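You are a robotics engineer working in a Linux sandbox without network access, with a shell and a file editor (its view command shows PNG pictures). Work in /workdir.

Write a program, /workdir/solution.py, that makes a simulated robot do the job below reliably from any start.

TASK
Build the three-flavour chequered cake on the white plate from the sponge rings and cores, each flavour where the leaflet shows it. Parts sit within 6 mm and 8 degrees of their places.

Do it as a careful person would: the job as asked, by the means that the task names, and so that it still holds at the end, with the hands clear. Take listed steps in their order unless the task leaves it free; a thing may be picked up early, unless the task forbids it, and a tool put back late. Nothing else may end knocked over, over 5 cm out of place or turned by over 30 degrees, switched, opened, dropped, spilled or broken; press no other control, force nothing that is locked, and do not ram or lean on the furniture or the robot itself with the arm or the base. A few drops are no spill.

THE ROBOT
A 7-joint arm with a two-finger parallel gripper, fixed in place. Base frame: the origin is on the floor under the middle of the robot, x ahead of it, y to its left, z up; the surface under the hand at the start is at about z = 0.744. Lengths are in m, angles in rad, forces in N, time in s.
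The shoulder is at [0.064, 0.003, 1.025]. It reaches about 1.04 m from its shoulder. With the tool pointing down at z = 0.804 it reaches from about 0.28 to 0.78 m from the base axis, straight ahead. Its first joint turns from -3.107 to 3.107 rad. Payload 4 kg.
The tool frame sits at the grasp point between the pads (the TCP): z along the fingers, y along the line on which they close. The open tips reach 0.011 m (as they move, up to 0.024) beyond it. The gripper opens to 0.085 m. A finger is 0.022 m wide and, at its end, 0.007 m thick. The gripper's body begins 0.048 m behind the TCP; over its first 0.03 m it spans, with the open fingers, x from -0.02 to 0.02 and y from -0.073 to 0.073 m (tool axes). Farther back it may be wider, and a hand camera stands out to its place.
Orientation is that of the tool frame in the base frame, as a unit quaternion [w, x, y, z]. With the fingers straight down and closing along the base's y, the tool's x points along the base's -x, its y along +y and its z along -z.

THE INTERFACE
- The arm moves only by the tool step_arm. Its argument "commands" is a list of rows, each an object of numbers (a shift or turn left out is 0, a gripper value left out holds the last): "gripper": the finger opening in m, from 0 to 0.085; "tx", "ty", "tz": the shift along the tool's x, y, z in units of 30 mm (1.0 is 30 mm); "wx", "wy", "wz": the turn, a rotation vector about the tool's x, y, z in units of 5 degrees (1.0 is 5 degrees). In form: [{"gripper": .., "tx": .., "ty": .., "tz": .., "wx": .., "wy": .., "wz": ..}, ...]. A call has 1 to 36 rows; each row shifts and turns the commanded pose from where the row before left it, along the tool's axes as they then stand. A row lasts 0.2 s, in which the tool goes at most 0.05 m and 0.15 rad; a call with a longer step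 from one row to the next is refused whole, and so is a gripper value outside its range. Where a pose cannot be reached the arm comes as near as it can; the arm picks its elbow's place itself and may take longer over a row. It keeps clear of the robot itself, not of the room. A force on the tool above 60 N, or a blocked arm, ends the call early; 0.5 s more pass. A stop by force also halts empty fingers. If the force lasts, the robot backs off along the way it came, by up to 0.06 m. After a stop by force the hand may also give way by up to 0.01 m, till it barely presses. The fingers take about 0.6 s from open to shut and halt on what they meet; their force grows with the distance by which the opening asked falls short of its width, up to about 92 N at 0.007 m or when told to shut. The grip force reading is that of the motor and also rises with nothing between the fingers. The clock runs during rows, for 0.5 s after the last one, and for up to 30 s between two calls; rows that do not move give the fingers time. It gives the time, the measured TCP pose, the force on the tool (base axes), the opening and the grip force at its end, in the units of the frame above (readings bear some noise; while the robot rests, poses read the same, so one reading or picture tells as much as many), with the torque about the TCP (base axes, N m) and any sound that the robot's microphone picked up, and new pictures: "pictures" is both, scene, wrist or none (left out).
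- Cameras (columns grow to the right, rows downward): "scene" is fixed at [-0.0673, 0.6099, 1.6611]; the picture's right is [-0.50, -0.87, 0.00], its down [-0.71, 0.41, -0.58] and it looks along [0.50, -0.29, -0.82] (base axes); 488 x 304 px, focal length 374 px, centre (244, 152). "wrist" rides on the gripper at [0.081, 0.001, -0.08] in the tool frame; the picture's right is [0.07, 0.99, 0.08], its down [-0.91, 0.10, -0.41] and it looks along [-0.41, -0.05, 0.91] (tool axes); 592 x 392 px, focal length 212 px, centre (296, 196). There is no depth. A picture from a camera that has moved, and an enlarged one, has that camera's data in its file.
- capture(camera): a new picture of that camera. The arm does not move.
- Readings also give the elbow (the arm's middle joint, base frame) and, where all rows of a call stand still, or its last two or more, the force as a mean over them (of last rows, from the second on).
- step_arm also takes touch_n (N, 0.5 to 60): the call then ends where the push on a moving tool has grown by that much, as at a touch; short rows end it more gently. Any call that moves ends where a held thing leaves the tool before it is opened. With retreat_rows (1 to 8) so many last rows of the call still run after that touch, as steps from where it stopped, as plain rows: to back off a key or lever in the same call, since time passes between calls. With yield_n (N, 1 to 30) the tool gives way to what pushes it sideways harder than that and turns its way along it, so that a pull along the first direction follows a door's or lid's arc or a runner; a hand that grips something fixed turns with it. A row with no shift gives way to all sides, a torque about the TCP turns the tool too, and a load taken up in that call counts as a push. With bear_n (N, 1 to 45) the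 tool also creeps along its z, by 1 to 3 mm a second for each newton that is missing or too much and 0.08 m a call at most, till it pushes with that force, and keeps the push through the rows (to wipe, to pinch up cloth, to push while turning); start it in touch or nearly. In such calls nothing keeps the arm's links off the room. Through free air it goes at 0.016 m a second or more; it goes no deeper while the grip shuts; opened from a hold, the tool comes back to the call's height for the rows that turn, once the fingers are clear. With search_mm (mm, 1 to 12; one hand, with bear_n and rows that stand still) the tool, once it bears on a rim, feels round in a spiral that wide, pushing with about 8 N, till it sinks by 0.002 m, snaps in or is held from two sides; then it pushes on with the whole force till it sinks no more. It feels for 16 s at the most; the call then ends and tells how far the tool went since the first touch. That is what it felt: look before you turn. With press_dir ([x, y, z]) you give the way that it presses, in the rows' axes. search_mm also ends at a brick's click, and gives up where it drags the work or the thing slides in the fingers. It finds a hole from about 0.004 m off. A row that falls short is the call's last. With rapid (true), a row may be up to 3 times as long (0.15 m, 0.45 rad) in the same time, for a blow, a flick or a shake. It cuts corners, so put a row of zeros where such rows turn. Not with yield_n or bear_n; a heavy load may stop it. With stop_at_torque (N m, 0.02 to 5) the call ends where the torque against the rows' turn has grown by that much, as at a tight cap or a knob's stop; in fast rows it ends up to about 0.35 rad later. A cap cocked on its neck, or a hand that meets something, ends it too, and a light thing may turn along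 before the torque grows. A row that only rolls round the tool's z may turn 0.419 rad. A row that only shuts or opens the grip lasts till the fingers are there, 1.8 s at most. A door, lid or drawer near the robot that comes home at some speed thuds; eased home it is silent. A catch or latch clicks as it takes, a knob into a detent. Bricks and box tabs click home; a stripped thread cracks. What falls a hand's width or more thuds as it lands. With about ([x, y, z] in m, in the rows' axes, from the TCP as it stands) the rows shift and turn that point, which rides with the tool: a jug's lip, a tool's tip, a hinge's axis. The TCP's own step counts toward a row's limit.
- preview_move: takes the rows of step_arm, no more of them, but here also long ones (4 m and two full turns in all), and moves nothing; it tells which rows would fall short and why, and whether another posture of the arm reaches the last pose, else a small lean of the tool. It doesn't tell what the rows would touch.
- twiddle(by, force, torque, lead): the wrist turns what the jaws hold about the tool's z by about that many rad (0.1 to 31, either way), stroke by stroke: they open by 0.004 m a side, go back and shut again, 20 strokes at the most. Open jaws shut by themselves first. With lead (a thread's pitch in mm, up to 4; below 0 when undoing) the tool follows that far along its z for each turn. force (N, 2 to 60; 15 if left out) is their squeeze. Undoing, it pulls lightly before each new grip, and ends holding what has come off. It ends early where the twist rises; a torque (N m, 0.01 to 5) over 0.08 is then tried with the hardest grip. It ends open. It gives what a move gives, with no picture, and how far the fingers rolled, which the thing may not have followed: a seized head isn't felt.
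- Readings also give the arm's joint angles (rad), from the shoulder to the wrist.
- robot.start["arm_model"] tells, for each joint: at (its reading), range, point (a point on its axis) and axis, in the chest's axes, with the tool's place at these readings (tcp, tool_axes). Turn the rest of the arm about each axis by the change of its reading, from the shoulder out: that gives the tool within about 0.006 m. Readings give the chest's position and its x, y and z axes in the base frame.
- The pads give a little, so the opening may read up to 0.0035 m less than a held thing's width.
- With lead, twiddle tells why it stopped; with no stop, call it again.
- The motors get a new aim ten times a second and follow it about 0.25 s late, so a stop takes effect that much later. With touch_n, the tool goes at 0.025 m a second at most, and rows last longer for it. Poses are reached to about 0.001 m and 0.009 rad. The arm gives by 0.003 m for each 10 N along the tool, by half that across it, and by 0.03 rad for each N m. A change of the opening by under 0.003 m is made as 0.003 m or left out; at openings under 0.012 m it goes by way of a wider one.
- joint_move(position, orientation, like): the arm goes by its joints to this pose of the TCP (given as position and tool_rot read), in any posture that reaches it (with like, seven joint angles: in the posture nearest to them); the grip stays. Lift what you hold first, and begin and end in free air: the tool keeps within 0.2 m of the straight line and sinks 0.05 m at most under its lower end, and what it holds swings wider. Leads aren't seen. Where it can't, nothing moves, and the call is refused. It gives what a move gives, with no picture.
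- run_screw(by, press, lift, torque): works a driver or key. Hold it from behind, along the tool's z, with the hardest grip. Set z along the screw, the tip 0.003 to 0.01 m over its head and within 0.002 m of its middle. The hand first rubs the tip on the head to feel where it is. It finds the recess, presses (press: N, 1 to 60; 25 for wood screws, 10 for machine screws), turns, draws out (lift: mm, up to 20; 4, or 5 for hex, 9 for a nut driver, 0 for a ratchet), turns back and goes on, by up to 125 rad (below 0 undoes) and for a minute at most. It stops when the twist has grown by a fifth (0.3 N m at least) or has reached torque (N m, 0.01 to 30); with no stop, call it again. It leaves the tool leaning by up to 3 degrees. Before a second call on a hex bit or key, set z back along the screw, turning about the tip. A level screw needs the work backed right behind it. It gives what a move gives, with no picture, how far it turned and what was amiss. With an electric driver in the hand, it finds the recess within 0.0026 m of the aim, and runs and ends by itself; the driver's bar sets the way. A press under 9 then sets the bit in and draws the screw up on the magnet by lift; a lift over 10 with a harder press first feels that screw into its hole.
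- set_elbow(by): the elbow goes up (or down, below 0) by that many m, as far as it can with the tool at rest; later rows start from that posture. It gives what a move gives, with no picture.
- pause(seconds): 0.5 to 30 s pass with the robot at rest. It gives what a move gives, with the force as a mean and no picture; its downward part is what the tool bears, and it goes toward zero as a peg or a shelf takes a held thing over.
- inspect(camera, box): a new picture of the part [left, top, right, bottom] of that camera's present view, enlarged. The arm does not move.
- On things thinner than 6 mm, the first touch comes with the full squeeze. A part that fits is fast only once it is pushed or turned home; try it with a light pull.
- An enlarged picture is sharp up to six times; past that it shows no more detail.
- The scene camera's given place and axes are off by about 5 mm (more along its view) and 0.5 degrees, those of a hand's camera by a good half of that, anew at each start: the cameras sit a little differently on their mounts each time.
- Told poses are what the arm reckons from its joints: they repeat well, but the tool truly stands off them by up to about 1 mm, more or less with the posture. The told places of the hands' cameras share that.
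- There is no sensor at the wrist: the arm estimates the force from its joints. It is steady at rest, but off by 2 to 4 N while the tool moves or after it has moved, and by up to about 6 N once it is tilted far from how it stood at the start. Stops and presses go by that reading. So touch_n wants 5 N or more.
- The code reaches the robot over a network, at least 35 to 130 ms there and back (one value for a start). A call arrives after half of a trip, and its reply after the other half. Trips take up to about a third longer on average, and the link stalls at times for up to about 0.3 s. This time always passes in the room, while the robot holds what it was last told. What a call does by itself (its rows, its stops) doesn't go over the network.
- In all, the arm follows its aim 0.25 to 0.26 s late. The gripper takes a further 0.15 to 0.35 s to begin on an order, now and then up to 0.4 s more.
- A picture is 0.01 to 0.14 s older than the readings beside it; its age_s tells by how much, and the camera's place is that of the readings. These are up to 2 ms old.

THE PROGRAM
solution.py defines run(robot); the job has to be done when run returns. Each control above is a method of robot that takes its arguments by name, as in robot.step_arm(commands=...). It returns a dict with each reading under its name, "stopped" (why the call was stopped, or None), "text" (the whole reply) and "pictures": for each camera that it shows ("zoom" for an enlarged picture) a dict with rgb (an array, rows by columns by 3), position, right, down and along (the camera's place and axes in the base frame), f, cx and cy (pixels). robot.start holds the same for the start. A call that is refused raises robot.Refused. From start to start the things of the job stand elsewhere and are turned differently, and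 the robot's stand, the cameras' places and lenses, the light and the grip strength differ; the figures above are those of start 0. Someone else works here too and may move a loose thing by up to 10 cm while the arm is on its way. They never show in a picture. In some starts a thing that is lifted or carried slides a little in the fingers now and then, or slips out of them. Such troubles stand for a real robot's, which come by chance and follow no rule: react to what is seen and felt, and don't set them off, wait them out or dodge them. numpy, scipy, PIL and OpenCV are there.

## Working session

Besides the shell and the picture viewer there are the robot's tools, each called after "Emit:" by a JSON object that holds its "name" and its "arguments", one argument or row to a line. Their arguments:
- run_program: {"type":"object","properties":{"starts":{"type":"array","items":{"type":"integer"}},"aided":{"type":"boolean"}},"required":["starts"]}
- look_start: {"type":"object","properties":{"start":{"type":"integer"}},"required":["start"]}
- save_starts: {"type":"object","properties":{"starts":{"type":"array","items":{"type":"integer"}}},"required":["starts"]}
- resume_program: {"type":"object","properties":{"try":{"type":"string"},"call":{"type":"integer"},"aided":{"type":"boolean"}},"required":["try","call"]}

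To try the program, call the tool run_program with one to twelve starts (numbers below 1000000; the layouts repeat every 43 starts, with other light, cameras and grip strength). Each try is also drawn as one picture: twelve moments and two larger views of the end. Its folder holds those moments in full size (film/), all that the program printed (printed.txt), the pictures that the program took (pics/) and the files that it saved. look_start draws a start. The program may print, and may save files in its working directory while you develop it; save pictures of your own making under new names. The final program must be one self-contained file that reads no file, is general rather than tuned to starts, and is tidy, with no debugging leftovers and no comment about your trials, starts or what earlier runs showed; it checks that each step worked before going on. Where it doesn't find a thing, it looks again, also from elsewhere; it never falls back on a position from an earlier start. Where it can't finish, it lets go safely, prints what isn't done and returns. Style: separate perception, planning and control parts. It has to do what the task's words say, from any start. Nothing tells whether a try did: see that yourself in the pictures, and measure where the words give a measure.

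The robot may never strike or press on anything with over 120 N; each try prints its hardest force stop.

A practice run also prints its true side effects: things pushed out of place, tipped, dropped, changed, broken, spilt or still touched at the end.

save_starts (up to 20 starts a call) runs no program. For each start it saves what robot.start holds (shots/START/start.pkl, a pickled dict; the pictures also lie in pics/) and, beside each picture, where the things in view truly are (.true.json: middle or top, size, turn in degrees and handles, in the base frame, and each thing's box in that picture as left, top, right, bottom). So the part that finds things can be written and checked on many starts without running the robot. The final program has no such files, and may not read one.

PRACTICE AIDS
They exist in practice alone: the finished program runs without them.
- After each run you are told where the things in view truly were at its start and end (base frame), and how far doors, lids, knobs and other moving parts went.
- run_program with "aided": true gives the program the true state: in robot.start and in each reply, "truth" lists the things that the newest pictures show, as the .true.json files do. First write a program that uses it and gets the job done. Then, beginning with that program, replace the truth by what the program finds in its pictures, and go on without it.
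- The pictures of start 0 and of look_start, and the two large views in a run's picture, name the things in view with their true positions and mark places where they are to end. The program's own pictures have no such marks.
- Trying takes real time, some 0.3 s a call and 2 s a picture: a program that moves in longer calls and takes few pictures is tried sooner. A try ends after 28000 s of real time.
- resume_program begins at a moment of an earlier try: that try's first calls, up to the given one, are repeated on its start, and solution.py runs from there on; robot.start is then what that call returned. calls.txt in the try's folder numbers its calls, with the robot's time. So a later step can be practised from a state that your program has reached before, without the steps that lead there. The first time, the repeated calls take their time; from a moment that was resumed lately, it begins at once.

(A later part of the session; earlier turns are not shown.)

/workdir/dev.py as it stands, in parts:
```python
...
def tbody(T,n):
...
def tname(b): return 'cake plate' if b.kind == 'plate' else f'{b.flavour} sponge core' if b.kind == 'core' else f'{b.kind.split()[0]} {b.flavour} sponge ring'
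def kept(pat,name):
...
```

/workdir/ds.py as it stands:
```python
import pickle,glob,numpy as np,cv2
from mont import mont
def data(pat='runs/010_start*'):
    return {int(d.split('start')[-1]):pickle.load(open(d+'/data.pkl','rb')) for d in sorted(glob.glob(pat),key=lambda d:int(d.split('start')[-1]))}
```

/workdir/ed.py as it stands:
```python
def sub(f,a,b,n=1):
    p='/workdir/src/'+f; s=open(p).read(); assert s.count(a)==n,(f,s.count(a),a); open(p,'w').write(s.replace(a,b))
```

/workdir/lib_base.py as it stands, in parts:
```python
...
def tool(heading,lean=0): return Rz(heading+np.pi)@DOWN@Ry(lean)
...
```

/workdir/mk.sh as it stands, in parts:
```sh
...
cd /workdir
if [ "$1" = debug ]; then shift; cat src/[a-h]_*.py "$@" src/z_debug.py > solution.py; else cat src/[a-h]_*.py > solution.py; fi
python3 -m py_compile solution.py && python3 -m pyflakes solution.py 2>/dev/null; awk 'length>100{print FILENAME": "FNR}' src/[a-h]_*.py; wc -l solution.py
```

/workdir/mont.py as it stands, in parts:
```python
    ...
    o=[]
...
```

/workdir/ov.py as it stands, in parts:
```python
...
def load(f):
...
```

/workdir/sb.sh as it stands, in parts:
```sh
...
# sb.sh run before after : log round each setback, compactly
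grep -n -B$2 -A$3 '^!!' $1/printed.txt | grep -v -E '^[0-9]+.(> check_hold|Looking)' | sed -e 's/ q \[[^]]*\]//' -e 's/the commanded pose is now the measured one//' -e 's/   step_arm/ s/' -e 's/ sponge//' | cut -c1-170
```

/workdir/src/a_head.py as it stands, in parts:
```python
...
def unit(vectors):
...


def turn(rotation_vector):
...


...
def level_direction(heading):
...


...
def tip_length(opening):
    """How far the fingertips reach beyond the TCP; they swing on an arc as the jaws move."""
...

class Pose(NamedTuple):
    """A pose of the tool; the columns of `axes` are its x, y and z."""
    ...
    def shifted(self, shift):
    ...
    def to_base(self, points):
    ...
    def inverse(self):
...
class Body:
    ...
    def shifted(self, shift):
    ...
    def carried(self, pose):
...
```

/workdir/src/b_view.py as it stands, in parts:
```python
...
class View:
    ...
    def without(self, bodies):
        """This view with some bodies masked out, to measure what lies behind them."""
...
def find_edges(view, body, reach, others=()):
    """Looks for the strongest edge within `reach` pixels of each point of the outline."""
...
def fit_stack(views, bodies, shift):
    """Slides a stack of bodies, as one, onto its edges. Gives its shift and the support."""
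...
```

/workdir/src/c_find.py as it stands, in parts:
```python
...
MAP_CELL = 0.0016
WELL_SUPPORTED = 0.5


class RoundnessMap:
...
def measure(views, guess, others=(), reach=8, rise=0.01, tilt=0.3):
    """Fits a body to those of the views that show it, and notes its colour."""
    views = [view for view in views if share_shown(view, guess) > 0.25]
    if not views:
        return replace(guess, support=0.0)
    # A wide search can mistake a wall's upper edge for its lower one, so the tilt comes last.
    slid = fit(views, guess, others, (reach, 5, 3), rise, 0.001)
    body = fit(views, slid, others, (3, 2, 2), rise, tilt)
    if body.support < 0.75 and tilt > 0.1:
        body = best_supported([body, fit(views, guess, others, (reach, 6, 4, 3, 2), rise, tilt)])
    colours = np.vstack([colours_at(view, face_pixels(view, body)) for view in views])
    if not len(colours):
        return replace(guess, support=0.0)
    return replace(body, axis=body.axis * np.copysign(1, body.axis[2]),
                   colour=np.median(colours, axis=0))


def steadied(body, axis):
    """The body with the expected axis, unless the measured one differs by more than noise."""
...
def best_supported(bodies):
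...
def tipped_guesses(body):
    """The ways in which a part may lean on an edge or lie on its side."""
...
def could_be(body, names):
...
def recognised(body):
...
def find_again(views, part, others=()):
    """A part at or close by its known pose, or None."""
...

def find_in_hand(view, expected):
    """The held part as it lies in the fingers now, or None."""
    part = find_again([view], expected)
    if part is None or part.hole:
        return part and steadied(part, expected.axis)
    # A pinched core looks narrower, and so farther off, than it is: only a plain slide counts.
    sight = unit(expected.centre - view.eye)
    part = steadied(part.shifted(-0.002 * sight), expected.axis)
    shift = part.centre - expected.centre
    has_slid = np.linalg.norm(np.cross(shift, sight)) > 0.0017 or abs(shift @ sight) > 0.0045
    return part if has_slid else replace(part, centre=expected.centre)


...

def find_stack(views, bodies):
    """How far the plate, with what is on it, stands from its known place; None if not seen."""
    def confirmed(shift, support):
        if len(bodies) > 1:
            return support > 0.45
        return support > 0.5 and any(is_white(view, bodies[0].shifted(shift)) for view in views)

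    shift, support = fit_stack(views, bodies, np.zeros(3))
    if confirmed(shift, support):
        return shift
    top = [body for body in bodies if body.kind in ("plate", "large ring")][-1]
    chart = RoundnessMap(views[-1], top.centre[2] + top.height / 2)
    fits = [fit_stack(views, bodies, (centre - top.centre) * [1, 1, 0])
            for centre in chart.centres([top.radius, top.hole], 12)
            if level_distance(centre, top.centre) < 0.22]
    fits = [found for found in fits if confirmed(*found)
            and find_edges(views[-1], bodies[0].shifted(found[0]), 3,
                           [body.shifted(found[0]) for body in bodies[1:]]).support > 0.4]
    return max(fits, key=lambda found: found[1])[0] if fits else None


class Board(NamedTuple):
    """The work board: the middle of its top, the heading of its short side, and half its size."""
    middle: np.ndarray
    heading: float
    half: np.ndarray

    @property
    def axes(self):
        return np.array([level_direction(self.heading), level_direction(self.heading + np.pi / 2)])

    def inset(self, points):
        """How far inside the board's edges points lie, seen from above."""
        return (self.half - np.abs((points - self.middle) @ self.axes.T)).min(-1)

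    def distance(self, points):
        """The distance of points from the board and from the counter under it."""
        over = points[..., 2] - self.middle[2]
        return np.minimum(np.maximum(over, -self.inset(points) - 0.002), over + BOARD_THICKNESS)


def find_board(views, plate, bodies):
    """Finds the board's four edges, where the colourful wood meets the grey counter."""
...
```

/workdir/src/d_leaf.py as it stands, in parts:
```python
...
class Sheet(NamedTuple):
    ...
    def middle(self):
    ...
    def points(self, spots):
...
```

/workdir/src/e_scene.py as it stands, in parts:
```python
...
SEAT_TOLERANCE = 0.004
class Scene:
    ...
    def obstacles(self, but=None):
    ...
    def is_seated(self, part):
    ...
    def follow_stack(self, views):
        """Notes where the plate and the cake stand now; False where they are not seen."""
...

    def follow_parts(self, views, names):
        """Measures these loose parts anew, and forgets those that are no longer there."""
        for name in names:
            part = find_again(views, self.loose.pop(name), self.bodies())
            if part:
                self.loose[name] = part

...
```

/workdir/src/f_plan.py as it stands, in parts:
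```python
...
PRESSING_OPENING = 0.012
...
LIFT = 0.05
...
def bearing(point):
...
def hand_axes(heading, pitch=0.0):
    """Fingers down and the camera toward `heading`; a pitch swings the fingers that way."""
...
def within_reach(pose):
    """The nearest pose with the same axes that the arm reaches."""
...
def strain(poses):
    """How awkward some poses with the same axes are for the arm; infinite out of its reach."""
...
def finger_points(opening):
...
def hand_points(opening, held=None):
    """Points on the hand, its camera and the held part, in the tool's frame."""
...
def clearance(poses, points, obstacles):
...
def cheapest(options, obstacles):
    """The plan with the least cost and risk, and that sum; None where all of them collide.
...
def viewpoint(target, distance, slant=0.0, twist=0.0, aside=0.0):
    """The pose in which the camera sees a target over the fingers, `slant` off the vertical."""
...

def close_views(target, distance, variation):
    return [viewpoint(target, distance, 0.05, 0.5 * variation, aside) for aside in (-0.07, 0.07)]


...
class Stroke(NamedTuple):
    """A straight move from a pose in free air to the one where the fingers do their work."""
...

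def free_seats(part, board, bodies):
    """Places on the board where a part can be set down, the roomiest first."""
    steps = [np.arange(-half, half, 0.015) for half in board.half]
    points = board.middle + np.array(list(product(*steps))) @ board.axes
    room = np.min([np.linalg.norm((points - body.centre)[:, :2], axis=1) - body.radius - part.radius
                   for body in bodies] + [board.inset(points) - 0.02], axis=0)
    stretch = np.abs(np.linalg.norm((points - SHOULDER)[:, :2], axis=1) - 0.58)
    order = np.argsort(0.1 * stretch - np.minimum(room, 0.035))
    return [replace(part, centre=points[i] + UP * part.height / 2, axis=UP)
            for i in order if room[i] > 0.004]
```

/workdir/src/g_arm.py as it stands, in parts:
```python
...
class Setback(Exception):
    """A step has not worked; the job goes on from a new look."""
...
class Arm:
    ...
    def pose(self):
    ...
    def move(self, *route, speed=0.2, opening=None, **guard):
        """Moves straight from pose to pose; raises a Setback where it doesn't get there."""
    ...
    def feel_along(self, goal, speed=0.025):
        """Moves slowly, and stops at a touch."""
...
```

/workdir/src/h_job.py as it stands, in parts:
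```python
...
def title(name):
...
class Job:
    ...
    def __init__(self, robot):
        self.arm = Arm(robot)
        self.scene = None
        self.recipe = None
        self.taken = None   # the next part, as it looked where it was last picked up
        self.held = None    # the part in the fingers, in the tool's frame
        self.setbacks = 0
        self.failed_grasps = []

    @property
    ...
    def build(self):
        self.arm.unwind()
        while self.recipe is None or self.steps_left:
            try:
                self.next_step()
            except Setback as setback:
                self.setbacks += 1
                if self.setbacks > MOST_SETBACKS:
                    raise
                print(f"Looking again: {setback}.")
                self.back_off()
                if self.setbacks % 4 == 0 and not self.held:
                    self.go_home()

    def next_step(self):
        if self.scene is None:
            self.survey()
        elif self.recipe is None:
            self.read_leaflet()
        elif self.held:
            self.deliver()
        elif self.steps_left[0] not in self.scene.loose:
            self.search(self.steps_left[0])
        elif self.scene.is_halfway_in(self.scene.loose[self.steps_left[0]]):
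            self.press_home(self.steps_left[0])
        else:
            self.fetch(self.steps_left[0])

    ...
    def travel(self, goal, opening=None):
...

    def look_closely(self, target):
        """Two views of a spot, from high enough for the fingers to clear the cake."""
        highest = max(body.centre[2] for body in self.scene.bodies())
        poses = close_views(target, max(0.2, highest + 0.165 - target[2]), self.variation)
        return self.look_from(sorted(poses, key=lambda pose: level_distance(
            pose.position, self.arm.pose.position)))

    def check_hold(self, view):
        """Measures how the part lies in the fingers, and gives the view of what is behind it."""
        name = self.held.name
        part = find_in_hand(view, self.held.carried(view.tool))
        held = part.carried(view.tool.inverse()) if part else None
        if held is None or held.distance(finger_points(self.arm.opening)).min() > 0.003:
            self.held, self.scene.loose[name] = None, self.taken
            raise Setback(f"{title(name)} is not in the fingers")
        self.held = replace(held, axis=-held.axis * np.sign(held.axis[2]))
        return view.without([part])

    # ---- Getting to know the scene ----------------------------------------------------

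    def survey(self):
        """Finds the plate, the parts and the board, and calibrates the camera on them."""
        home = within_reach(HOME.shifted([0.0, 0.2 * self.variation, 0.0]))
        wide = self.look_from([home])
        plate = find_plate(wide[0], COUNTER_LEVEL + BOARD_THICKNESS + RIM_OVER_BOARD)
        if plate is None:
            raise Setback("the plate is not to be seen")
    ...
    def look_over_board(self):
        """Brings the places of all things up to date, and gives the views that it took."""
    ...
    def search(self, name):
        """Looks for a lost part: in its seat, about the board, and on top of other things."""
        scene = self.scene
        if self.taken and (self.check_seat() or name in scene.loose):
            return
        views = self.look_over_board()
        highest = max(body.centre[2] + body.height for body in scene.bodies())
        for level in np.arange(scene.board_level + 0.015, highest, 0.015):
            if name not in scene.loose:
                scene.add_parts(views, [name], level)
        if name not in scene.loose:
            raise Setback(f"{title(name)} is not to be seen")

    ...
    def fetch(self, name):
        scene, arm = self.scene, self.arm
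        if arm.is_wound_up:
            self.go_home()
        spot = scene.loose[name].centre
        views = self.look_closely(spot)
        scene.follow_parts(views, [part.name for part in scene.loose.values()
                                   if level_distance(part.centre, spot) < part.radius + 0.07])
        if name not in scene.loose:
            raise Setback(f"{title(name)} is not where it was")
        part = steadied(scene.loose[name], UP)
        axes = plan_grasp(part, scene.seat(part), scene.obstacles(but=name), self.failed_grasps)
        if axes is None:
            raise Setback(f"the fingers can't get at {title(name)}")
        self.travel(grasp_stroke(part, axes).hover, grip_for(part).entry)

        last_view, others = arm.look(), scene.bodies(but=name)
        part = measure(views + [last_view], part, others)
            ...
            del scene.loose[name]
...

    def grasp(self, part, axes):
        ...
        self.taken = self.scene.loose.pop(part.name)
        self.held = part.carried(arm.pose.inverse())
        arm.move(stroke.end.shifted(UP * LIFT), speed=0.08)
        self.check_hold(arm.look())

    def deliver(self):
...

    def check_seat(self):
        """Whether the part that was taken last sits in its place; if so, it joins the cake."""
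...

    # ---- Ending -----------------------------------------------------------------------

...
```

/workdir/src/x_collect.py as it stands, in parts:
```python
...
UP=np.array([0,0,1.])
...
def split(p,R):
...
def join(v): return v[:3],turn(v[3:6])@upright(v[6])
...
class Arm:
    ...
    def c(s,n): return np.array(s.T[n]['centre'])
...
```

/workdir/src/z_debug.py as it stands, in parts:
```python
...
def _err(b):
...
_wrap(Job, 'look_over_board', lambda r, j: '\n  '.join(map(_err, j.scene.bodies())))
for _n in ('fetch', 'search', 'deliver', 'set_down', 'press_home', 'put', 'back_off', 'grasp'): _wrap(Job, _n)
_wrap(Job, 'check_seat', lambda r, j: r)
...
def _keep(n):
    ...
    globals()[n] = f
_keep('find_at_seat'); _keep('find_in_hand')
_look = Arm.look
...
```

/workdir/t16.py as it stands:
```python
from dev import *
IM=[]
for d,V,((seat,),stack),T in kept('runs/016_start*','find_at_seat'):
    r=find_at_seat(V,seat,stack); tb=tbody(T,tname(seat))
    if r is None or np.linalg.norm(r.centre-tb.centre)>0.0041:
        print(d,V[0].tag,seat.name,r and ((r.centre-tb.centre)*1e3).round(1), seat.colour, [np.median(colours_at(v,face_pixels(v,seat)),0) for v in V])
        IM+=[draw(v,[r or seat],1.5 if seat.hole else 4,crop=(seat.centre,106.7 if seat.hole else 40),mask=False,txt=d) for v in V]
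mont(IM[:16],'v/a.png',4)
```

```bash
cd /workdir && export OMP_NUM_THREADS=1 OPENBLAS_NUM_THREADS=1 && cat > t18.py <<'E'
from dev import *
def hidden(views,part,stack):
    ev=[]
    for v,b in product(views,stack):
        e=find_edges(v,b,3,[o for o in stack if o is not b])
        rays=e.points[:,None]+np.geomspace(0.003,0.1,24)[:,None]*unit(v.eye-e.points)[:,None]
        if len(rays):
            m=part.distance(rays).min(1)<-0.004
            ev+=list((e.weights*np.exp(-(e.offsets/1.5)**2))[m])
    return np.round([np.mean(ev) if ev else 0,len(ev)],2)
prev=None; F=[];E=[]
for d,V,((seat,),stack),T in kept('runs/016_start*','find_at_seat'):
    F.append((list(hidden(V,seat,stack)),d,seat.name,len(stack)))
    if prev and prev[0]==d and prev[2]==len(stack)-1: E.append((list(hidden(prev[1],seat,stack)),d,seat.name,len(stack),measure(prev[1],seat,stack,tilt=0.001).support))
    prev=d,V,len(stack)
for f in sorted(F)[-6:]: print('filled',np.round(f[0],2),f[1:])
for f in sorted(E)[:12]: print('empty',np.round(f[0],2),f[1:])
C=[]
for d,(v,),((ex,),),T in kept('runs/016_start*','find_in_hand'):
    tb=tbody(T,tname(ex))
    if not ex.hole and np.linalg.norm(tb.centre-ex.centre)<0.002:
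        a=find_again([v],ex); b=measure([v],ex,reach=5,tilt=0.001); s=unit(ex.centre-v.eye); sh=b.centre-ex.centre
        C.append((a.support-b.support,b.support,sh@s*1e3,np.linalg.norm(np.cross(sh,s))*1e3,np.degrees(np.arcsin(np.linalg.norm(np.cross(a.axis,ex.axis))))))
C=np.array(C); print(len(C)); print(np.percentile(C,[0,5,50,95,98,100],axis=0).round(2))
E
python3 t18.py
```

```text
filled [  0.13 187.  ] ('016_start0', ('small ring', 'cherry'), 5)
filled [  0.14 103.  ] ('016_start0', ('core', 'lemon'), 9)
filled [  0.14 189.  ] ('016_start7', ('small ring', 'lemon'), 8)
filled [  0.15 109.  ] ('016_start3', ('core', 'lemon'), 9)
filled [  0.15 111.  ] ('016_start0', ('large ring', 'lemon'), 4)
filled [  0.16 114.  ] ('016_start3', ('core', 'cherry'), 6)
empty [0 0] ('016_start0', ('core', 'cherry'), 3, 0.7165381122117825)
empty [0 0] ('016_start0', ('small ring', 'lemon'), 2, 0.33560878085371953)
empty [0 0] ('016_start10', ('core', 'cocoa'), 3, 0.6796465064893389)
empty [0 0] ('016_start10', ('small ring', 'cherry'), 2, 0.35449969234460454)
empty [0 0] ('016_start12', ('core', 'cherry'), 3, 0.5873762212301635)
empty [0 0] ('016_start12', ('small ring', 'lemon'), 2, 0.3224340897422572)
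empty [0 0] ('016_start13', ('core', 'cocoa'), 3, 0.6819410183476969)
empty [0 0] ('016_start13', ('small ring', 'cherry'), 2, 0.4668287025390995)
empty [0 0] ('016_start2', ('core', 'cherry'), 3, 0.7174020523873537)
empty [0 0] ('016_start2', ('small ring', 'lemon'), 2, 0.32849136757729036)
empty [0 0] ('016_start3', ('core', 'cocoa'), 3, 0.6753700065644647)
empty [0 0] ('016_start3', ('small ring', 'lemon'), 2, 0.36475878538959655)
76
[[-0.01  0.61 -0.64  0.06  0.04]
 [-0.    0.67 -0.31  0.09  0.39]
 [ 0.02  0.82  1.38  0.41  1.35]
 [ 0.1   0.95  3.47  1.11  8.64]
 [ 0.16  0.96  4.11  1.21 11.14]
 [ 0.23  0.98  5.29  1.32 12.78]]
```

```bash
cd /workdir && export OMP_NUM_THREADS=1 OPENBLAS_NUM_THREADS=1 && cat > t18.py <<'E'
from dev import *
def hidden(views,ring):
    ev=[]
    for v in views:
        e=find_edges(v,ring,3); o=e.points-ring.centre
        foot=(o[:,2]<0)&(np.hypot(*o.T[:2])<ring.hole+0.003)
        ev+=list(e.weights[foot])
    return np.round([np.percentile(ev,50),np.percentile(ev,30),np.mean(ev),len(ev)],2)
prev=None; F=[];E=[]
for d,V,((seat,),stack),T in kept('runs/016_start*','find_at_seat'):
    if seat.kind!='large ring':
        F.append((list(hidden(V,stack[-1])),d,seat.name,len(stack)))
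        if prev and prev[0]==d and prev[2]==len(stack)-1: E.append((list(hidden(prev[1],stack[-1])),d,seat.name,len(stack),measure(prev[1],seat,stack,tilt=0.001).support))
    prev=d,V,len(stack)
for f in sorted(F)[-8:]: print('filled',np.round(f[0],2),f[1:])
for f in sorted(E)[:8]: print('empty',np.round(f[0],2),f[1:])
E
python3 t18.py
```

```text
filled [ 0.39  0.12  0.52 66.  ] ('016_start6', ('core', 'cherry'), 9)
filled [ 0.41  0.18  0.53 66.  ] ('016_start7', ('core', 'cocoa'), 9)
filled [ 0.42  0.18  0.55 64.  ] ('016_start3', ('core', 'cherry'), 6)
filled [ 0.43  0.11  0.49 84.  ] ('016_start3', ('small ring', 'lemon'), 2)
filled [ 0.48  0.23  0.55 82.  ] ('016_start0', ('small ring', 'lemon'), 2)
filled [ 0.49  0.2   0.56 66.  ] ('016_start0', ('core', 'cocoa'), 6)
filled [ 0.53  0.22  0.58 66.  ] ('016_start0', ('core', 'cherry'), 3)
filled [ 0.58  0.16  0.55 66.  ] ('016_start0', ('core', 'lemon'), 9)
empty [ 1.    0.85  0.84 66.  ] ('016_start12', ('core', 'cherry'), 3, 0.5873762212301635)
empty [ 1.    1.    0.97 66.  ] ('016_start12', ('core', 'lemon'), 9, 0.5594667558502182)
empty [ 1.    1.    0.97 88.  ] ('016_start13', ('small ring', 'cherry'), 2, 0.4668287025390995)
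empty [ 1.    1.    0.98 66.  ] ('016_start4', ('core', 'lemon'), 6, 0.6353637726942002)
empty [ 1.    1.    0.98 84.  ] ('016_start4', ('small ring', 'cocoa'), 5, 0.5068558651133833)
empty [ 1.    1.    0.99 66.  ] ('016_start0', ('core', 'cherry'), 3, 0.7165381122117825)
empty [ 1.    1.    0.99 66.  ] ('016_start2', ('core', 'lemon'), 9, 0.6516953946568392)
empty [ 1.    1.    0.99 66.  ] ('016_start9', ('core', 'lemon'), 6, 0.7155905558029053)
```

```bash
cd /workdir && export OMP_NUM_THREADS=1 OPENBLAS_NUM_THREADS=1 && cat > tr.py <<'E'
import pickle,sys,numpy as np
R=pickle.load(open(sys.argv[1]+'/rec.pkl','rb')); T={}
for i,(n,kw,r) in enumerate(R):
    for t in r.get('truth',[]):
        o=T.get(t['name']); T[t['name']]=t
        if o and (o['centre']!=t['centre'] or o['tilt']!=t['tilt']) and int(sys.argv[2])<=i<=int((sys.argv[3:] or [9999])[0]): print(i,t['name'],t['centre'],t['tilt'])
E
python3 tr.py runs/016_start13 175; tail -n 112 runs/016_start13/printed.txt | head -80 | sed -e 's/ q \[[^]]*\]//' -e 's/   step_arm/ s/' | grep -v -E "^> check|pause"
```

```text
182 large cocoa sponge ring [0.681, -0.091, 0.77] 0
183 large cocoa sponge ring [0.681, -0.091, 0.821] 0
184 large cocoa sponge ring [0.681, -0.09, 0.821] 0
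185 large cocoa sponge ring [0.675, 0.091, 0.878] 0
188 large cocoa sponge ring [0.675, 0.091, 0.833] 0
189 large cocoa sponge ring [0.675, 0.091, 0.831] 0
206 small lemon sponge ring [0.495, -0.085, 0.819] 0
208 small lemon sponge ring [0.674, 0.092, 0.879] 0
210 small lemon sponge ring [0.674, 0.091, 0.879] 0
211 small lemon sponge ring [0.674, 0.091, 0.833] 0
212 lemon sponge core [0.676, 0.091, 0.805] 0
212 small lemon sponge ring [0.675, 0.091, 0.831] 0
229 cherry sponge core [0.448, 0.057, 0.81] 27
231 cherry sponge core [0.677, 0.092, 0.883] 9
232 cherry sponge core [0.677, 0.092, 0.882] 9
233 cherry sponge core [0.678, 0.092, 0.883] 9
234 large cocoa sponge ring [0.678, 0.091, 0.831] 0
234 small lemon sponge ring [0.678, 0.091, 0.831] 0
234 cherry sponge core [0.678, 0.091, 0.842] 12
235 cocoa sponge core [0.677, 0.091, 0.779] 0
235 lemon sponge core [0.675, 0.091, 0.805] 0
235 small lemon sponge ring [0.679, 0.092, 0.831] 0
235 cherry sponge core [0.678, 0.091, 0.831] 0
> put []
 s 3 284.2 [0.6754, 0.0899, 0.8869] w 0.0747 0.0 F [1.1, -2.1, -2.1] 
 s 11 287.0 [0.6752, 0.0901, 0.8418] w 0.0747 0.0 F [0.7, -0.2, -1.3] 
 s 1 288.1 [0.6753, 0.0902, 0.842] w 0.0647 0.2 F [1.0, -0.2, -0.4] 
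 s 5 290.7 [0.676, 0.0906, 0.8821] w 0.0647 0.1 F [2.0, -1.2, -0.3] 
 s 7 292.7 [0.5967, 0.1486, 0.9346] w 0.0848 0.1 F [0.3, -0.4, -1.6] 
   pic 193
 s 7 294.7 [0.6177, 0.0098, 0.9336] w 0.0848 0.1 F [0.2, 0.8, -2.2] 
   pic 195
< find_at_seat 0.2s large cocoa sponge ring err [ 0.1 -0.9  0.4] sup 0.85 tilt 0/0 off seat [-0.1  0.3 -0.1]
< find_stack 0.0s [ 0.1  0.1 -0. ]
< check_seat 0.2s True
> fetch [('small ring', 'lemon')]
 s 9 297.3 [0.4407, -0.0039, 0.8989] w 0.0848 0.0 F [1.8, 0.4, -0.8] 
   pic 197
 s 7 299.4 [0.4141, -0.1413, 0.8992] w 0.0848 0.0 F [0.6, -0.3, -1.0] 
   pic 199
< plan_grasp 0.1s small lemon sponge ring err [-0.4 -0.6  0.6] sup 0.87 tilt 0/0 lean 0 twist -0 pitch 0
 s 8 301.8 [0.4958, -0.0855, 0.8262] w 0.0088 0.0 F [-0.1, 0.0, -0.4] 
   pic 201
> grasp []
 s 3 303.0 [0.4957, -0.0856, 0.8266] w 0.0088 0.0 F [-0.1, 0.0, -0.2] 
 s 10 305.6 [0.4954, -0.0852, 0.7884] w 0.0088 0.1 F [-0.8, -1.1, -1.1] 
 s 1 306.7 [0.4954, -0.0852, 0.7887] w 0.0268 0.0 F [-1.0, -1.3, -0.6] 
 s 6 309.5 [0.495, -0.0855, 0.8386] w 0.0268 0.0 F [1.9, 0.1, -4.6] 
   pic 207
< check_hold 0.0s small lemon sponge ring err [ 0.3 -0.6 -0.3] sup 0.90 tilt 0/0 in hand [ 0.3  0.  19.9]
> deliver []
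 s 13 312.8 [0.6741, 0.0907, 0.8982] w 0.0268 0.1 F [2.1, -0.4, -2.4] 
   pic 209
< check_hold 0.0s small lemon sponge ring err [ 0.6 -1.1 -0.4] sup 0.96 tilt 0/0 in hand [ 0.6 -0.1 19.6]
< find_stack 0.0s [ 0.1  0.2 -0. ]
> put []
 s 3 314.0 [0.674, 0.0905, 0.8983] w 0.0268 0.0 F [2.1, -0.4, -2.4] 
 s 12 317.0 [0.6743, 0.0901, 0.8525] w 0.0268 0.1 F [1.5, -0.9, -0.8] 
 s 1 318.1 [0.6744, 0.0901, 0.8528] w 0.0168 0.1 F [1.4, -0.9, 0.0] 
 s 5 320.7 [0.675, 0.0904, 0.8937] w 0.0168 0.1 F [-0.7, -0.5, -0.4] 
 s 7 322.7 [0.5966, 0.1494, 0.9336] w 0.0852 0.0 F [0.1, 1.1, -0.4] 
   pic 216
 s 7 324.7 [0.6167, 0.011, 0.9336] w 0.0852 0.1 F [0.5, -1.1, -2.2] 
   pic 218
< find_at_seat 0.1s small lemon sponge ring err [-0.3 -0.6  0.5] sup 0.87 tilt 0/0 off seat [-0.5  0.1  0.1]
< find_stack 0.1s [-0.  -0.1 -0. ]
< check_seat 0.2s True
> fetch [('core', 'cherry')]
 s 10 327.5 [0.3882, -0.0233, 0.8987] w 0.0852 0.0 F [0.9, 0.9, -3.1] 
   pic 220
 s 7 329.6 [0.3687, 0.1161, 0.8981] w 0.0852 0.1 F [0.9, -1.3, 0.2] 
   pic 222
< plan_grasp 0.1s cherry sponge core err [-0.2 -0.3  0.5] sup 0.93 tilt 26/27 lean 16 twist -0 pitch 10
 s 8 331.9 [0.43, 0.0558, 0.8156] w 0.0572 0.1 F [0.0, 0.9, -1.3] 
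   pic 224
> grasp []
 s 3 333.2 [0.4299, 0.0558, 0.8159] w 0.0572 0.1 F [0.3, 0.8, -1.4] 
 s 9 335.5 [0.439, 0.0552, 0.7846] w 0.0572 0.1 F [0.9, 0.3, -0.4] 
 s 1 336.9 [0.439, 0.0551, 0.7851] w 0.0436 2.6 F [0.7, 0.2, 0.7] 
 s 6 339.7 [0.4394, 0.0557, 0.8352] w 0.0436 3.2 F [1.1, 1.0, -2.5] 
   pic 230
< check_hold 0.0s cherry sponge core err [-0.8 -1.  -4. ] sup 0.85 tilt 18/27 in hand [-0.5 -0.2 30.3]
> deliver []
 s 12 342.7 [0.6761, 0.0909, 0.9086] w 0.0436 2.5 F [-0.7, 1.0, -1.1] 
   pic 232
< check_hold 0.0s cherry sponge core err [-2.6 -0.5 -3.6] sup 0.84 tilt 0/9 in hand [-0.5 -0.2 30.3]
< find_stack 0.0s [ 0.1  0.1 -0. ]
> put []
 s 3 344.0 [0.6769, 0.0902, 0.9086] w 0.0436 2.9 F [-0.1, 0.8, -1.2] 
 s 10 346.5 [0.6769, 0.0897, 0.8682] w 0.0439 3.8 F [0.6, 0.5, -1.2] 
 s 1 347.7 [0.6769, 0.0898, 0.8681] w 0.0536 0.0 F [0.3, 0.6, -1.1] 
 s 5 350.3 [0.6772, 0.0903, 0.9086] w 0.0536 0.0 F [0.3, -1.3, -3.0] 
```

```bash
cd /workdir && export OMP_NUM_THREADS=1 OPENBLAS_NUM_THREADS=1 && cat > slides.py <<'E'
import pickle,glob,sys,numpy as np
from scipy.spatial.transform import Rotation
for d in sorted(glob.glob(sys.argv[1]),key=lambda d:int(d.split('start')[-1])):
    R=pickle.load(open(d+'/rec.pkl','rb')); T={}; H=None
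    def flush():
        P=np.array([h[1] for h in H[1]]); 
        if np.abs(P-P[0])[:,:3].max()>2.0 or np.abs(P-P[0])[:,3].max()>3: print(d[5:],H[0],' | '.join('%d %s w%.1f'%(i,(p-P[0]).round(0),w*1e3) for i,p,w in H[1][:8]))
    for i,(n,kw,r) in enumerate(R):
        T.update({t['name']:t for t in r.get('truth',[])})
        if n=='capture': continue
        g=[c['gripper'] for c in kw.get('commands',[]) if 'gripper' in c]
        A=Rotation.from_quat(np.roll(r['tool_rot'],-1)).as_matrix(); p=np.array(r['position'])
        if g and H: flush(); H=None
        elif g and len(kw['commands'])==1:
            kind='large' if g[0]>0.055 else 'core' if g[0]>0.035 else 'small'
            H=min((k for k in T if kind in k),key=lambda k:np.linalg.norm(T[k]['centre']-p)),[]
        if H: H[1].append((i,np.r_[(T[H[0]]['centre']-p)@A*1e3,abs(T[H[0]]['tilt']-np.degrees(np.arccos(-A[2,2])))],r['gripper_width']))
E
python3 slides.py 'runs/016_start*'
```

```text
016_start2 lemon sponge core 223 [0. 0. 0. 0.] w40.3 | 224 [-0.  0.  0.  0.] w40.8 | 225 [-0.  0.  0.  0.] w40.3 | 227 [ 0. -0.  1. -0.] w40.8 | 229 [ 0. -0.  1.  0.] w40.3 | 231 [ 0. -0.  1.  0.] w40.8 | 232 [ 3. -0. -4. 13.] w40.8
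016_start2 lemon sponge core 245 [0. 0. 0. 0.] w40.8 | 246 [-0.  0. -0.  0.] w40.8 | 247 [ 0. -0.  0.  0.] w40.8 | 249 [ 0.  1.  0. -0.] w40.3 | 251 [-0.  1.  0.  0.] w40.8 | 252 [-0.  0.  0. -4.] w40.8
016_start4 cherry sponge core 223 [0. 0. 0. 0.] w37.9 | 224 [0. 0. 0. 0.] w41.3 | 225 [ 1. -1.  4. -0.] w39.6 | 226 [ 1. -1. 55. -0.] w40.1
016_start4 cherry sponge core 236 [0. 0. 0. 0.] w38.9 | 237 [0. 0. 0. 0.] w38.9 | 238 [-0. -0. -0.  0.] w38.9 | 240 [-0. -0. 27. 49.] w41.3 | 241 [ 1.  1. 77. 50.] w41.3
016_start4 cherry sponge core 260 [0. 0. 0. 0.] w40.1 | 261 [0. 0. 0. 0.] w40.1 | 262 [ 1. -1. -0.  0.] w40.1 | 264 [  0.  -1.  -0. -20.] w40.1 | 266 [  0.  -0.   0. -20.] w40.1 | 267 [  1.  -1.  -0. -17.] w40.1
016_start5 large cherry sponge ring 31 [0. 0. 0. 0.] w75.1 | 32 [-0.  0. -0.  0.] w75.1 | 33 [-1.  0. -1.  0.] w75.1 | 35 [-1.  1. -0.  4.] w75.1 | 37 [-1.  1. -1.  4.] w75.1 | 38 [-1.  1. -0.  4.] w75.1
016_start5 cocoa sponge core 90 [0. 0. 0. 0.] w43.7 | 91 [0. 0. 0. 0.] w43.7 | 92 [-0.  0.  0.  0.] w43.7 | 94 [ -0.   0.   0. -13.] w43.7 | 96 [ -0.   0.   1. -13.] w43.7 | 97 [  0.   0.   1. -13.] w43.7
016_start6 large cherry sponge ring 100 [0. 0. 0. 0.] w69.9 | 101 [-0.  0. -0.  0.] w69.9 | 102 [-1.  0. -0.  0.] w69.9 | 104 [-0. -0.  1.  8.] w69.9 | 106 [ 0. -0.  0.  7.] w69.9 | 107 [-1.  0.  0.  8.] w69.9
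016_start8 large cherry sponge ring 113 [0. 0. 0. 0.] w68.0 | 114 [0. 0. 0. 0.] w68.5 | 115 [-0.  0.  1.  0.] w68.0 | 117 [ 0.  0. -0.  2.] w68.0 | 119 [0. 0. 0. 2.] w68.0 | 120 [-0.  0.  1.  4.] w68.0
016_start9 cocoa sponge core 90 [0. 0. 0. 0.] w41.3 | 91 [0. 0. 0. 0.] w41.3 | 92 [0. 0. 0. 0.] w41.3 | 94 [ 1. -0.  0.  0.] w41.3 | 96 [ 0.  0. -0.  0.] w41.3 | 97 [ 1.  0. -0.  6.] w41.3
016_start12 large cherry sponge ring 203 [0. 0. 0. 0.] w68.0 | 204 [-0. -0.  0.  0.] w68.0 | 205 [ 0. -0.  0.  0.] w68.0 | 207 [ 0.  0. -0.  2.] w68.0 | 209 [0. 1. 0. 4.] w68.0 | 210 [1. 1. 1. 4.] w68.0
016_start13 cherry sponge core 227 [0. 0. 0. 0.] w43.6 | 228 [0. 0. 0. 0.] w43.6 | 229 [-0. -0. -0.  0.] w43.6 | 231 [ 0.  0. -1. -4.] w43.6 | 233 [ 0. -1. -1. -4.] w43.6 | 234 [ 0. -0. -0. -1.] w43.9/workdir/slides.py:17: RuntimeWarning: invalid value encountered in arccos
  if H: H[1].append((i,np.r_[(T[H[0]]['centre']-p)@A*1e3,abs(T[H[0]]['tilt']-np.degrees(np.arccos(-A[2,2])))],r['gripper_width']))
```

```bash
cd /workdir && export OMP_NUM_THREADS=1 OPENBLAS_NUM_THREADS=1 && python3 - <<'E'
from ed import sub
s=open('src/c_find.py').read()
a=s.index('def find_in_hand'); b=s.index('def find_stack')
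s=s[:a]+'''def keeps_its_place(view, core):
    """Whether a held core lies as expected; pinched, it looks a little farther off than it is."""
    found = measure([view], core, reach=5, tilt=NO_TILT)
    sight, shift = unit(core.centre - view.eye), found.centre - core.centre
    return (recognised(found) and np.linalg.norm(np.cross(shift, sight)) < 0.002
            and -0.003 < shift @ sight < 0.006)


def looks_empty(views, ring):
    """Whether the foot of the ring's inner wall shows, which a part in its hole would hide."""
    strengths = []
    for view in views:
        edges = find_edges(view, ring, 3)
        x, y, z = (edges.points - ring.centre).T
        strengths += list(edges.weights[(z < 0) & (np.hypot(x, y) < ring.hole + 0.003)])
    return not strengths or np.percentile(strengths, 30) > 0.55


def find_at_seat(views, seat, stack):
    """The part that belongs in this seat, if it lies in it or sticks in its mouth; else None."""
    if seat.kind != "large ring" and looks_empty(views, stack[-1]):
        return None
    guesses = [seat.shifted(UP * rise) for rise in np.arange(0, 0.03, 0.006)]
    part = best_supported(measure(views, guess, stack, tilt=NO_TILT) for guess in guesses)
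    tipped = best_supported(measure(views, lean, stack, reach=12)
                            for guess in guesses[1:4] for lean in [guess] + tipped_guesses(guess))
    if tipped.support > part.support + 0.15:
        part = tipped
    is_there = (part.support > 0.4 and could_be(part, [part.name])
                and part.centre[2] > seat.centre[2] - part.height / 3)
    return part if is_there else None


'''+s[b:]
s=s.replace('WELL_SUPPORTED = 0.5\n','WELL_SUPPORTED = 0.5\nNO_TILT = 0.001\n').replace('(reach, 5, 3), rise, 0.001)','(reach, 5, 3), rise, NO_TILT)')
open('src/c_find.py','w').write(s)

sub('e_scene.py','''    @property
    def board_level(self):''','''    @property
    def top_layer(self):
        return self.cake[(len(self.cake) - 1) // len(KINDS) * len(KINDS):]

    @property
    def layer_offset(self):
        """How far the top layer lies off the plate's middle."""
        return ((self.top_layer or [self.plate])[0].centre - self.plate.centre) * [1, 1, 0]

    @property
    def is_centred(self):
        return np.linalg.norm(self.layer_offset) < SEAT_TOLERANCE

    @property
    def board_level(self):''')
sub('e_scene.py','''    def follow_parts(''','''    def follow_layers(self, views):
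        """Measures the top layer and what is under it separately, as it can slide on its own."""
        split = len(self.stack) - len(self.top_layer)
        lower, upper = self.stack[:split], self.stack[split:]
        stack = []
        for bodies, cover in ((lower, upper), (upper, []))[:1 + bool(upper)]:
            shift, support = fit_stack([view.without(cover) for view in views], bodies, np.zeros(3))
            stack += [body.shifted(shift * (support > 0.45)) for body in bodies]
        self.plate, *self.cake = stack

    def follow_parts(''')
sub('f_plan.py','''def close_views(target, distance, variation):
    return [viewpoint(target, distance, 0.05, 0.5 * variation, aside) for aside in (-0.07, 0.07)]
''','''def close_views(target, distance, aside, variation):
    return [viewpoint(target, distance, 0.05, 0.5 * variation, side * aside) for side in (-1, 1)]
''')
sub('f_plan.py','''def free_seats(''','''def plan_nudge(ring, offset, obstacles):
    """The stroke with which the fingertips push a ring back by its offset, or None."""
    place, outward = ring.shifted(-offset), unit(offset)
    options, points = [], hand_points(PRESSING_OPENING)
    for lean, side in product(np.radians(np.arange(0, 45, 5)), (1, -1)):
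        axes = (turn(lean * level_direction(bearing(ring.centre) - np.pi / 2))
                @ hand_axes(np.arctan2(side * outward[1], side * outward[0])))
        tips = place.centre + outward * (ring.radius + 0.03)
        apart = Pose(tips - axes[:, 2] * tip_length(PRESSING_OPENING), axes)
        end = apart.shifted(-outward * clearance([apart], finger_points(PRESSING_OPENING), [place]))
        stroke = Stroke(end.shifted(offset + 0.008 * outward), end)
        options.append((strain(stroke), [stroke.hover], points, stroke))
    return cheapest(options, obstacles)[0]


def free_seats(''')
sub('h_job.py','''        self.setbacks = 0
        self.failed_grasps = []
''','''        self.has_slid = False
        self.setbacks = 0
        self.failed_grasps = []
''')
sub('h_job.py','''        while self.recipe is None or self.steps_left:''','''        while self.recipe is None or self.steps_left or not self.scene.is_centred:''')
sub('h_job.py','''            self.deliver()
        elif self.steps_left''','''            self.deliver()
        elif not self.scene.is_centred:
            self.centre_layer()
        elif self.steps_left''')
sub('h_job.py','''    def look_closely(self, target):''','''    def look_closely(self, target, aside):''')
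sub('h_job.py','''highest + 0.165 - target[2]), self.variation)''','''highest + 0.165 - target[2]), aside, self.variation)''')
sub('h_job.py','''self.look_closely(spot)''','''self.look_closely(spot, aside=0.07)''')
s=open('src/h_job.py').read()
a=s.index('        name = self.held.name\n        part = find_in_hand'); b=s.index('    # ---- Getting to know')
s=s[:a]+'''        expected = self.held.carried(view.tool)
        if expected.kind == "core" and keeps_its_place(view, expected):
            return view.without([expected])
        part = find_again([view], expected)
        fingers = view.tool.to_base(finger_points(self.arm.opening))
        if part is None or part.distance(fingers).min() > 0.003:
            self.held, self.scene.loose[expected.name] = None, self.taken
            raise Setback(f"{title(expected.name)} is not in the fingers")
        held = steadied(part, expected.axis).carried(view.tool.inverse())
        self.held = replace(held, axis=-held.axis * np.sign(held.axis[2]))
        self.has_slid = part.kind == "core"
        return view.without([part])

'''+s[b:]
a=s.index('    def check_seat'); b=s.index('    # ---- Ending')
s=s[:a]+'''    def centre_layer(self):
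        """Pushes the top layer back over the plate's middle."""
        scene, arm = self.scene, self.arm
        stroke = plan_nudge(scene.top_layer[0], scene.layer_offset, scene.obstacles())
        if stroke:
            above = within_reach(stroke.hover.shifted(UP * LIFT))
            self.travel(above, PRESSING_OPENING)
            arm.feel_along(stroke.hover)
            arm.feel_along(stroke.end, speed=0.01)
            arm.move(stroke.hover, above, speed=0.08)
        self.look_at_cake([])
        if not scene.is_centred:
            raise Setback("the top layer is off the middle")
        self.setbacks = 0

    def look_at_cake(self, newcomers):
        """Measures the plate and the cake anew from two sides, and gives the views."""
        views = self.look_closely((self.scene.stack + newcomers)[-1].centre, aside=0.12)
        uncovered = [view.without(newcomers) for view in views]
        if self.scene.follow_stack(uncovered):
            self.scene.follow_layers(uncovered)
        return views

    def check_seat(self):
        """Whether the part that was taken last sits in its place; if so, it joins the cake."""
        scene = self.scene
        views = self.look_at_cake([scene.seat(self.taken)])
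        part = find_at_seat(views, scene.seat(self.taken), scene.stack)
        if part is None:
            return False
        if not scene.is_seated(part):
            scene.loose[part.name] = part
            return False
        scene.cake.append(replace(part, axis=UP))
        self.taken, self.setbacks, self.failed_grasps = None, 0, []
        return True

'''+s[b:]
open('src/h_job.py','w').write(s)
sub('h_job.py','''        self.held = part.carried(arm.pose.inverse())
''','''        self.held, self.has_slid = part.carried(arm.pose.inverse()), False
''')
sub('h_job.py','''                self.look_over_board()
                continue
''','''                self.look_over_board()
                continue
            # One view can't tell well how a core lies that has slid, so a new grip is safer.
            if self.has_slid and self.setbacks < 3:
                return None
''')
sub('z_debug.py',"_keep('find_in_hand')","_keep('keeps_its_place')\n_wrap(globals(), 'keeps_its_place', lambda r, *a: r)\n_wrap(Job, 'look_at_cake', lambda r, j, n: 'layer off %s plate %s' % ((j.scene.layer_offset * 1e3).round(1), _err(j.scene.plate)))")
sub('z_debug.py',"'back_off', 'grasp')","'back_off', 'grasp', 'centre_layer')")
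E
./mk.sh debug; python3 t16.py
```

```text
1755 solution.py
016_start2 158 ('core', 'cocoa') [-0.5 -0.9  6.9] [122.25781   73.96533   32.226562] [array([106.00049 ,  66.91748 ,  27.648438], dtype=float32), array([102.78906 ,  65.62842 ,  27.106445], dtype=float32)]
016_start9 102 ('core', 'cocoa') [ 0.  -0.2  5.1] [100.21777   74.203125  18.196777] [array([104.09473 ,  77.743164,  18.77832 ], dtype=float32), array([96.9292  , 71.87305 , 16.319336], dtype=float32)]
016_start10 227 ('core', 'cherry') [-1.7 -0.9  4.9] [213.94434  115.484375  86.484375] [array([204.9707 , 112.24805,  88.79639], dtype=float32), array([211.47852 , 115.703125,  91.17578 ], dtype=float32)]
016_start10 235 ('core', 'cherry') [-1.6 -1.1  4.7] [213.94434  115.484375  86.484375] [array([214.04443, 119.37549,  97.63281], dtype=float32), array([225.58008 , 125.46094 , 101.478516], dtype=float32)]
016_start13 239 ('core', 'cherry') [-0.8 -0.8  5.4] [210.46924 100.5459   88.52002] [array([216.85156, 106.04785,  95.68262], dtype=float32), array([204.5625 ,  99.0957 ,  86.02637], dtype=float32)]
016_start13 247 ('core', 'cherry') [-0.2  0.4  4.7] [210.46924 100.5459   88.52002] [array([224.53076, 111.48242, 102.01172], dtype=float32), array([234.73096, 117.62695, 108.58545], dtype=float32)]
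```

Emit:
{"name": "run_program", "arguments": {
  "starts": [15,16,17,18,19,20,21,22,23,24],
  "aided": true
}}

```text
start 15: the program ran to its end; ended at 400 s after 239 calls; force stops 0; side effects: none; picture: runs/018_start15/film.png
truly, at the start (base frame, m): cake plate middle [0.615, 0.003, 0.754], turned -100.0 degrees; large cocoa sponge ring middle [0.533, 0.395, 0.76], turned 74.0 degrees; small lemon sponge ring middle [0.465, 0.164, 0.76], turned 107.0 degrees; cherry sponge core middle [0.424, 0.013, 0.76], turned 141.0 degrees; large lemon sponge ring middle [0.607, -0.211, 0.76], turned -29.0 degrees; small cherry sponge ring middle [0.388, -0.122, 0.76], turned -61.0 degrees; cocoa sponge core middle [0.428, 0.078, 0.76], turned -151.0 degrees; large cherry sponge ring middle [0.67, 0.212, 0.76], turned 98.0 degrees; small cocoa sponge ring middle [0.446, -0.321, 0.76], turned -58.0 degrees; lemon sponge core middle [0.664, -0.373, 0.75], turned 176.0 degrees
truly, at the end (base frame, m): cake plate middle [0.615, 0.003, 0.754], turned -100.0 degrees; large cocoa sponge ring middle [0.614, 0.003, 0.768], turned 34.0 degrees; large lemon sponge ring middle [0.615, 0.002, 0.792], turned -8.0 degrees; large cherry sponge ring middle [0.616, 0.002, 0.816], turned 80.0 degrees; small cocoa sponge ring middle [0.617, 0.003, 0.816], turned -18.0 degrees; lemon sponge core middle [0.617, 0.002, 0.816], turned -144.0 degrees; olive work board middle [0.559, 0.041, 0.739], turned -98.0 degrees
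                                                                                                                                                                                                                                                                                                                                                                                                                                                                                                                                                                                                                                                                                                                                                                                                                                                                                                                                                                                                                                                                                                                                                                                                                                                                                                                                                                                                                                                                                                                                                                                                                                                                                                                                                                                                                                                                                                                                                                                                                                                                                                                                                                                                                                                                                                                                                                                                                                 
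SUM 400s cpu 42 real 426 !277 the cocoa core does not sit in its place | co t28 p30 | The cake is built. co,le,ch,le,ch,co,ch,co,le | TRUE xy<=2.2 z<=0.0 tilt<=0

start 16: the program ran to its end; ended at 363 s after 231 calls; force stops 0; side effects: none; picture: runs/018_start16/film.png
truly, at the start (base frame, m): cake plate middle [0.66, 0.181, 0.763], turned 1.0 degrees; large cherry sponge ring middle [0.644, 0.359, 0.769], turned 32.0 degrees; small lemon sponge ring middle [0.525, -0.004, 0.769], turned 153.0 degrees; cocoa sponge core middle [0.636, -0.137, 0.769], turned 35.0 degrees; large lemon sponge ring middle [0.449, 0.477, 0.769], turned 83.0 degrees; small cocoa sponge ring middle [0.46, 0.293, 0.769], turned -162.0 degrees; cherry sponge core middle [0.428, 0.114, 0.762], turned -6.0 degrees; large cocoa sponge ring middle [0.687, -0.001, 0.769], turned -167.0 degrees; small cherry sponge ring middle [0.477, -0.121, 0.769], turned -43.0 degrees; lemon sponge core middle [0.617, 0.506, 0.769], turned 179.0 degrees
truly, at the end (base frame, m): cake plate middle [0.66, 0.181, 0.763], turned 1.0 degrees; large cherry sponge ring middle [0.66, 0.181, 0.778], turned 17.0 degrees; large lemon sponge ring middle [0.659, 0.182, 0.804], turned 49.0 degrees; large cocoa sponge ring middle [0.658, 0.182, 0.83], turned -150.0 degrees; small cherry sponge ring middle [0.658, 0.181, 0.83], turned -10.0 degrees; lemon sponge core middle [0.658, 0.18, 0.83], turned 154.0 degrees; olive work board middle [0.587, 0.18, 0.747], turned -85.0 degrees
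                                                                                                                                                                                                                                                                                                                                                                                                                                                                                                                                                                                                                                                                                                                                                                                                                                                                                                                                                                                                                                                                                                                                                                                                                                                                                                                                                                                                                                                                                                                                                                                                                                                                                                                                                                                                                                                                                                                                                                                                                                                                                                                                                                                                                                                                                                                                                                                                                                                                                 
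SUM 363s cpu 37 real 332 co t43 p25 | The cake is built. ch,le,co,le,co,ch,co,ch,le | TRUE xy<=2.2 z<=0.0 tilt<=0

start 17: the program ran to its end; ended at 370 s after 233 calls; force stops 0; side effects: none; picture: runs/018_start17/film.png
truly, at the start (base frame, m): cake plate middle [0.731, -0.082, 0.775], turned -87.0 degrees; large lemon sponge ring middle [0.805, 0.153, 0.78], turned -108.0 degrees; small cherry sponge ring middle [0.608, 0.087, 0.78], turned -60.0 degrees; cocoa sponge core middle [0.573, -0.068, 0.78], turned -122.0 degrees; large cherry sponge ring middle [0.72, -0.283, 0.78], turned -141.0 degrees; small cocoa sponge ring middle [0.546, -0.189, 0.78], turned -171.0 degrees; lemon sponge core middle [0.596, -0.01, 0.78], turned 79.0 degrees; large cocoa sponge ring middle [0.586, 0.248, 0.78], turned -88.0 degrees; small lemon sponge ring middle [0.482, -0.341, 0.78], turned 55.0 degrees; cherry sponge core middle [0.698, -0.444, 0.78], turned -175.0 degrees
truly, at the end (base frame, m): cake plate middle [0.731, -0.082, 0.775], turned -87.0 degrees; large lemon sponge ring middle [0.73, -0.081, 0.789], turned -126.0 degrees; large cherry sponge ring middle [0.73, -0.083, 0.814], turned -125.0 degrees; large cocoa sponge ring middle [0.73, -0.082, 0.839], turned -120.0 degrees; small lemon sponge ring middle [0.73, -0.082, 0.839], turned 85.0 degrees; cherry sponge core middle [0.73, -0.082, 0.839], turned -147.0 degrees; olive work board middle [0.676, -0.065, 0.759], turned -99.0 degrees
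                                                                                                                                                                                                                                                                                                                                                                                                                                                                                                                                                                                                                                                                                                                                                                                                                                                                                                                                                                                                                                                                                                                                                                                                                                                                                                                                                                                                                                                                                                                                                                                                                                                                                                                                                                                                                                                                                                                                                                                                                                                                                                                                                                                                                                                                                                                                                                                                                                                                                  
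SUM 370s cpu 50 real 410 co t0 p15 | The cake is built. le,ch,co,ch,co,le,co,le,ch | TRUE xy<=1.4 z<=0.5 tilt<=0

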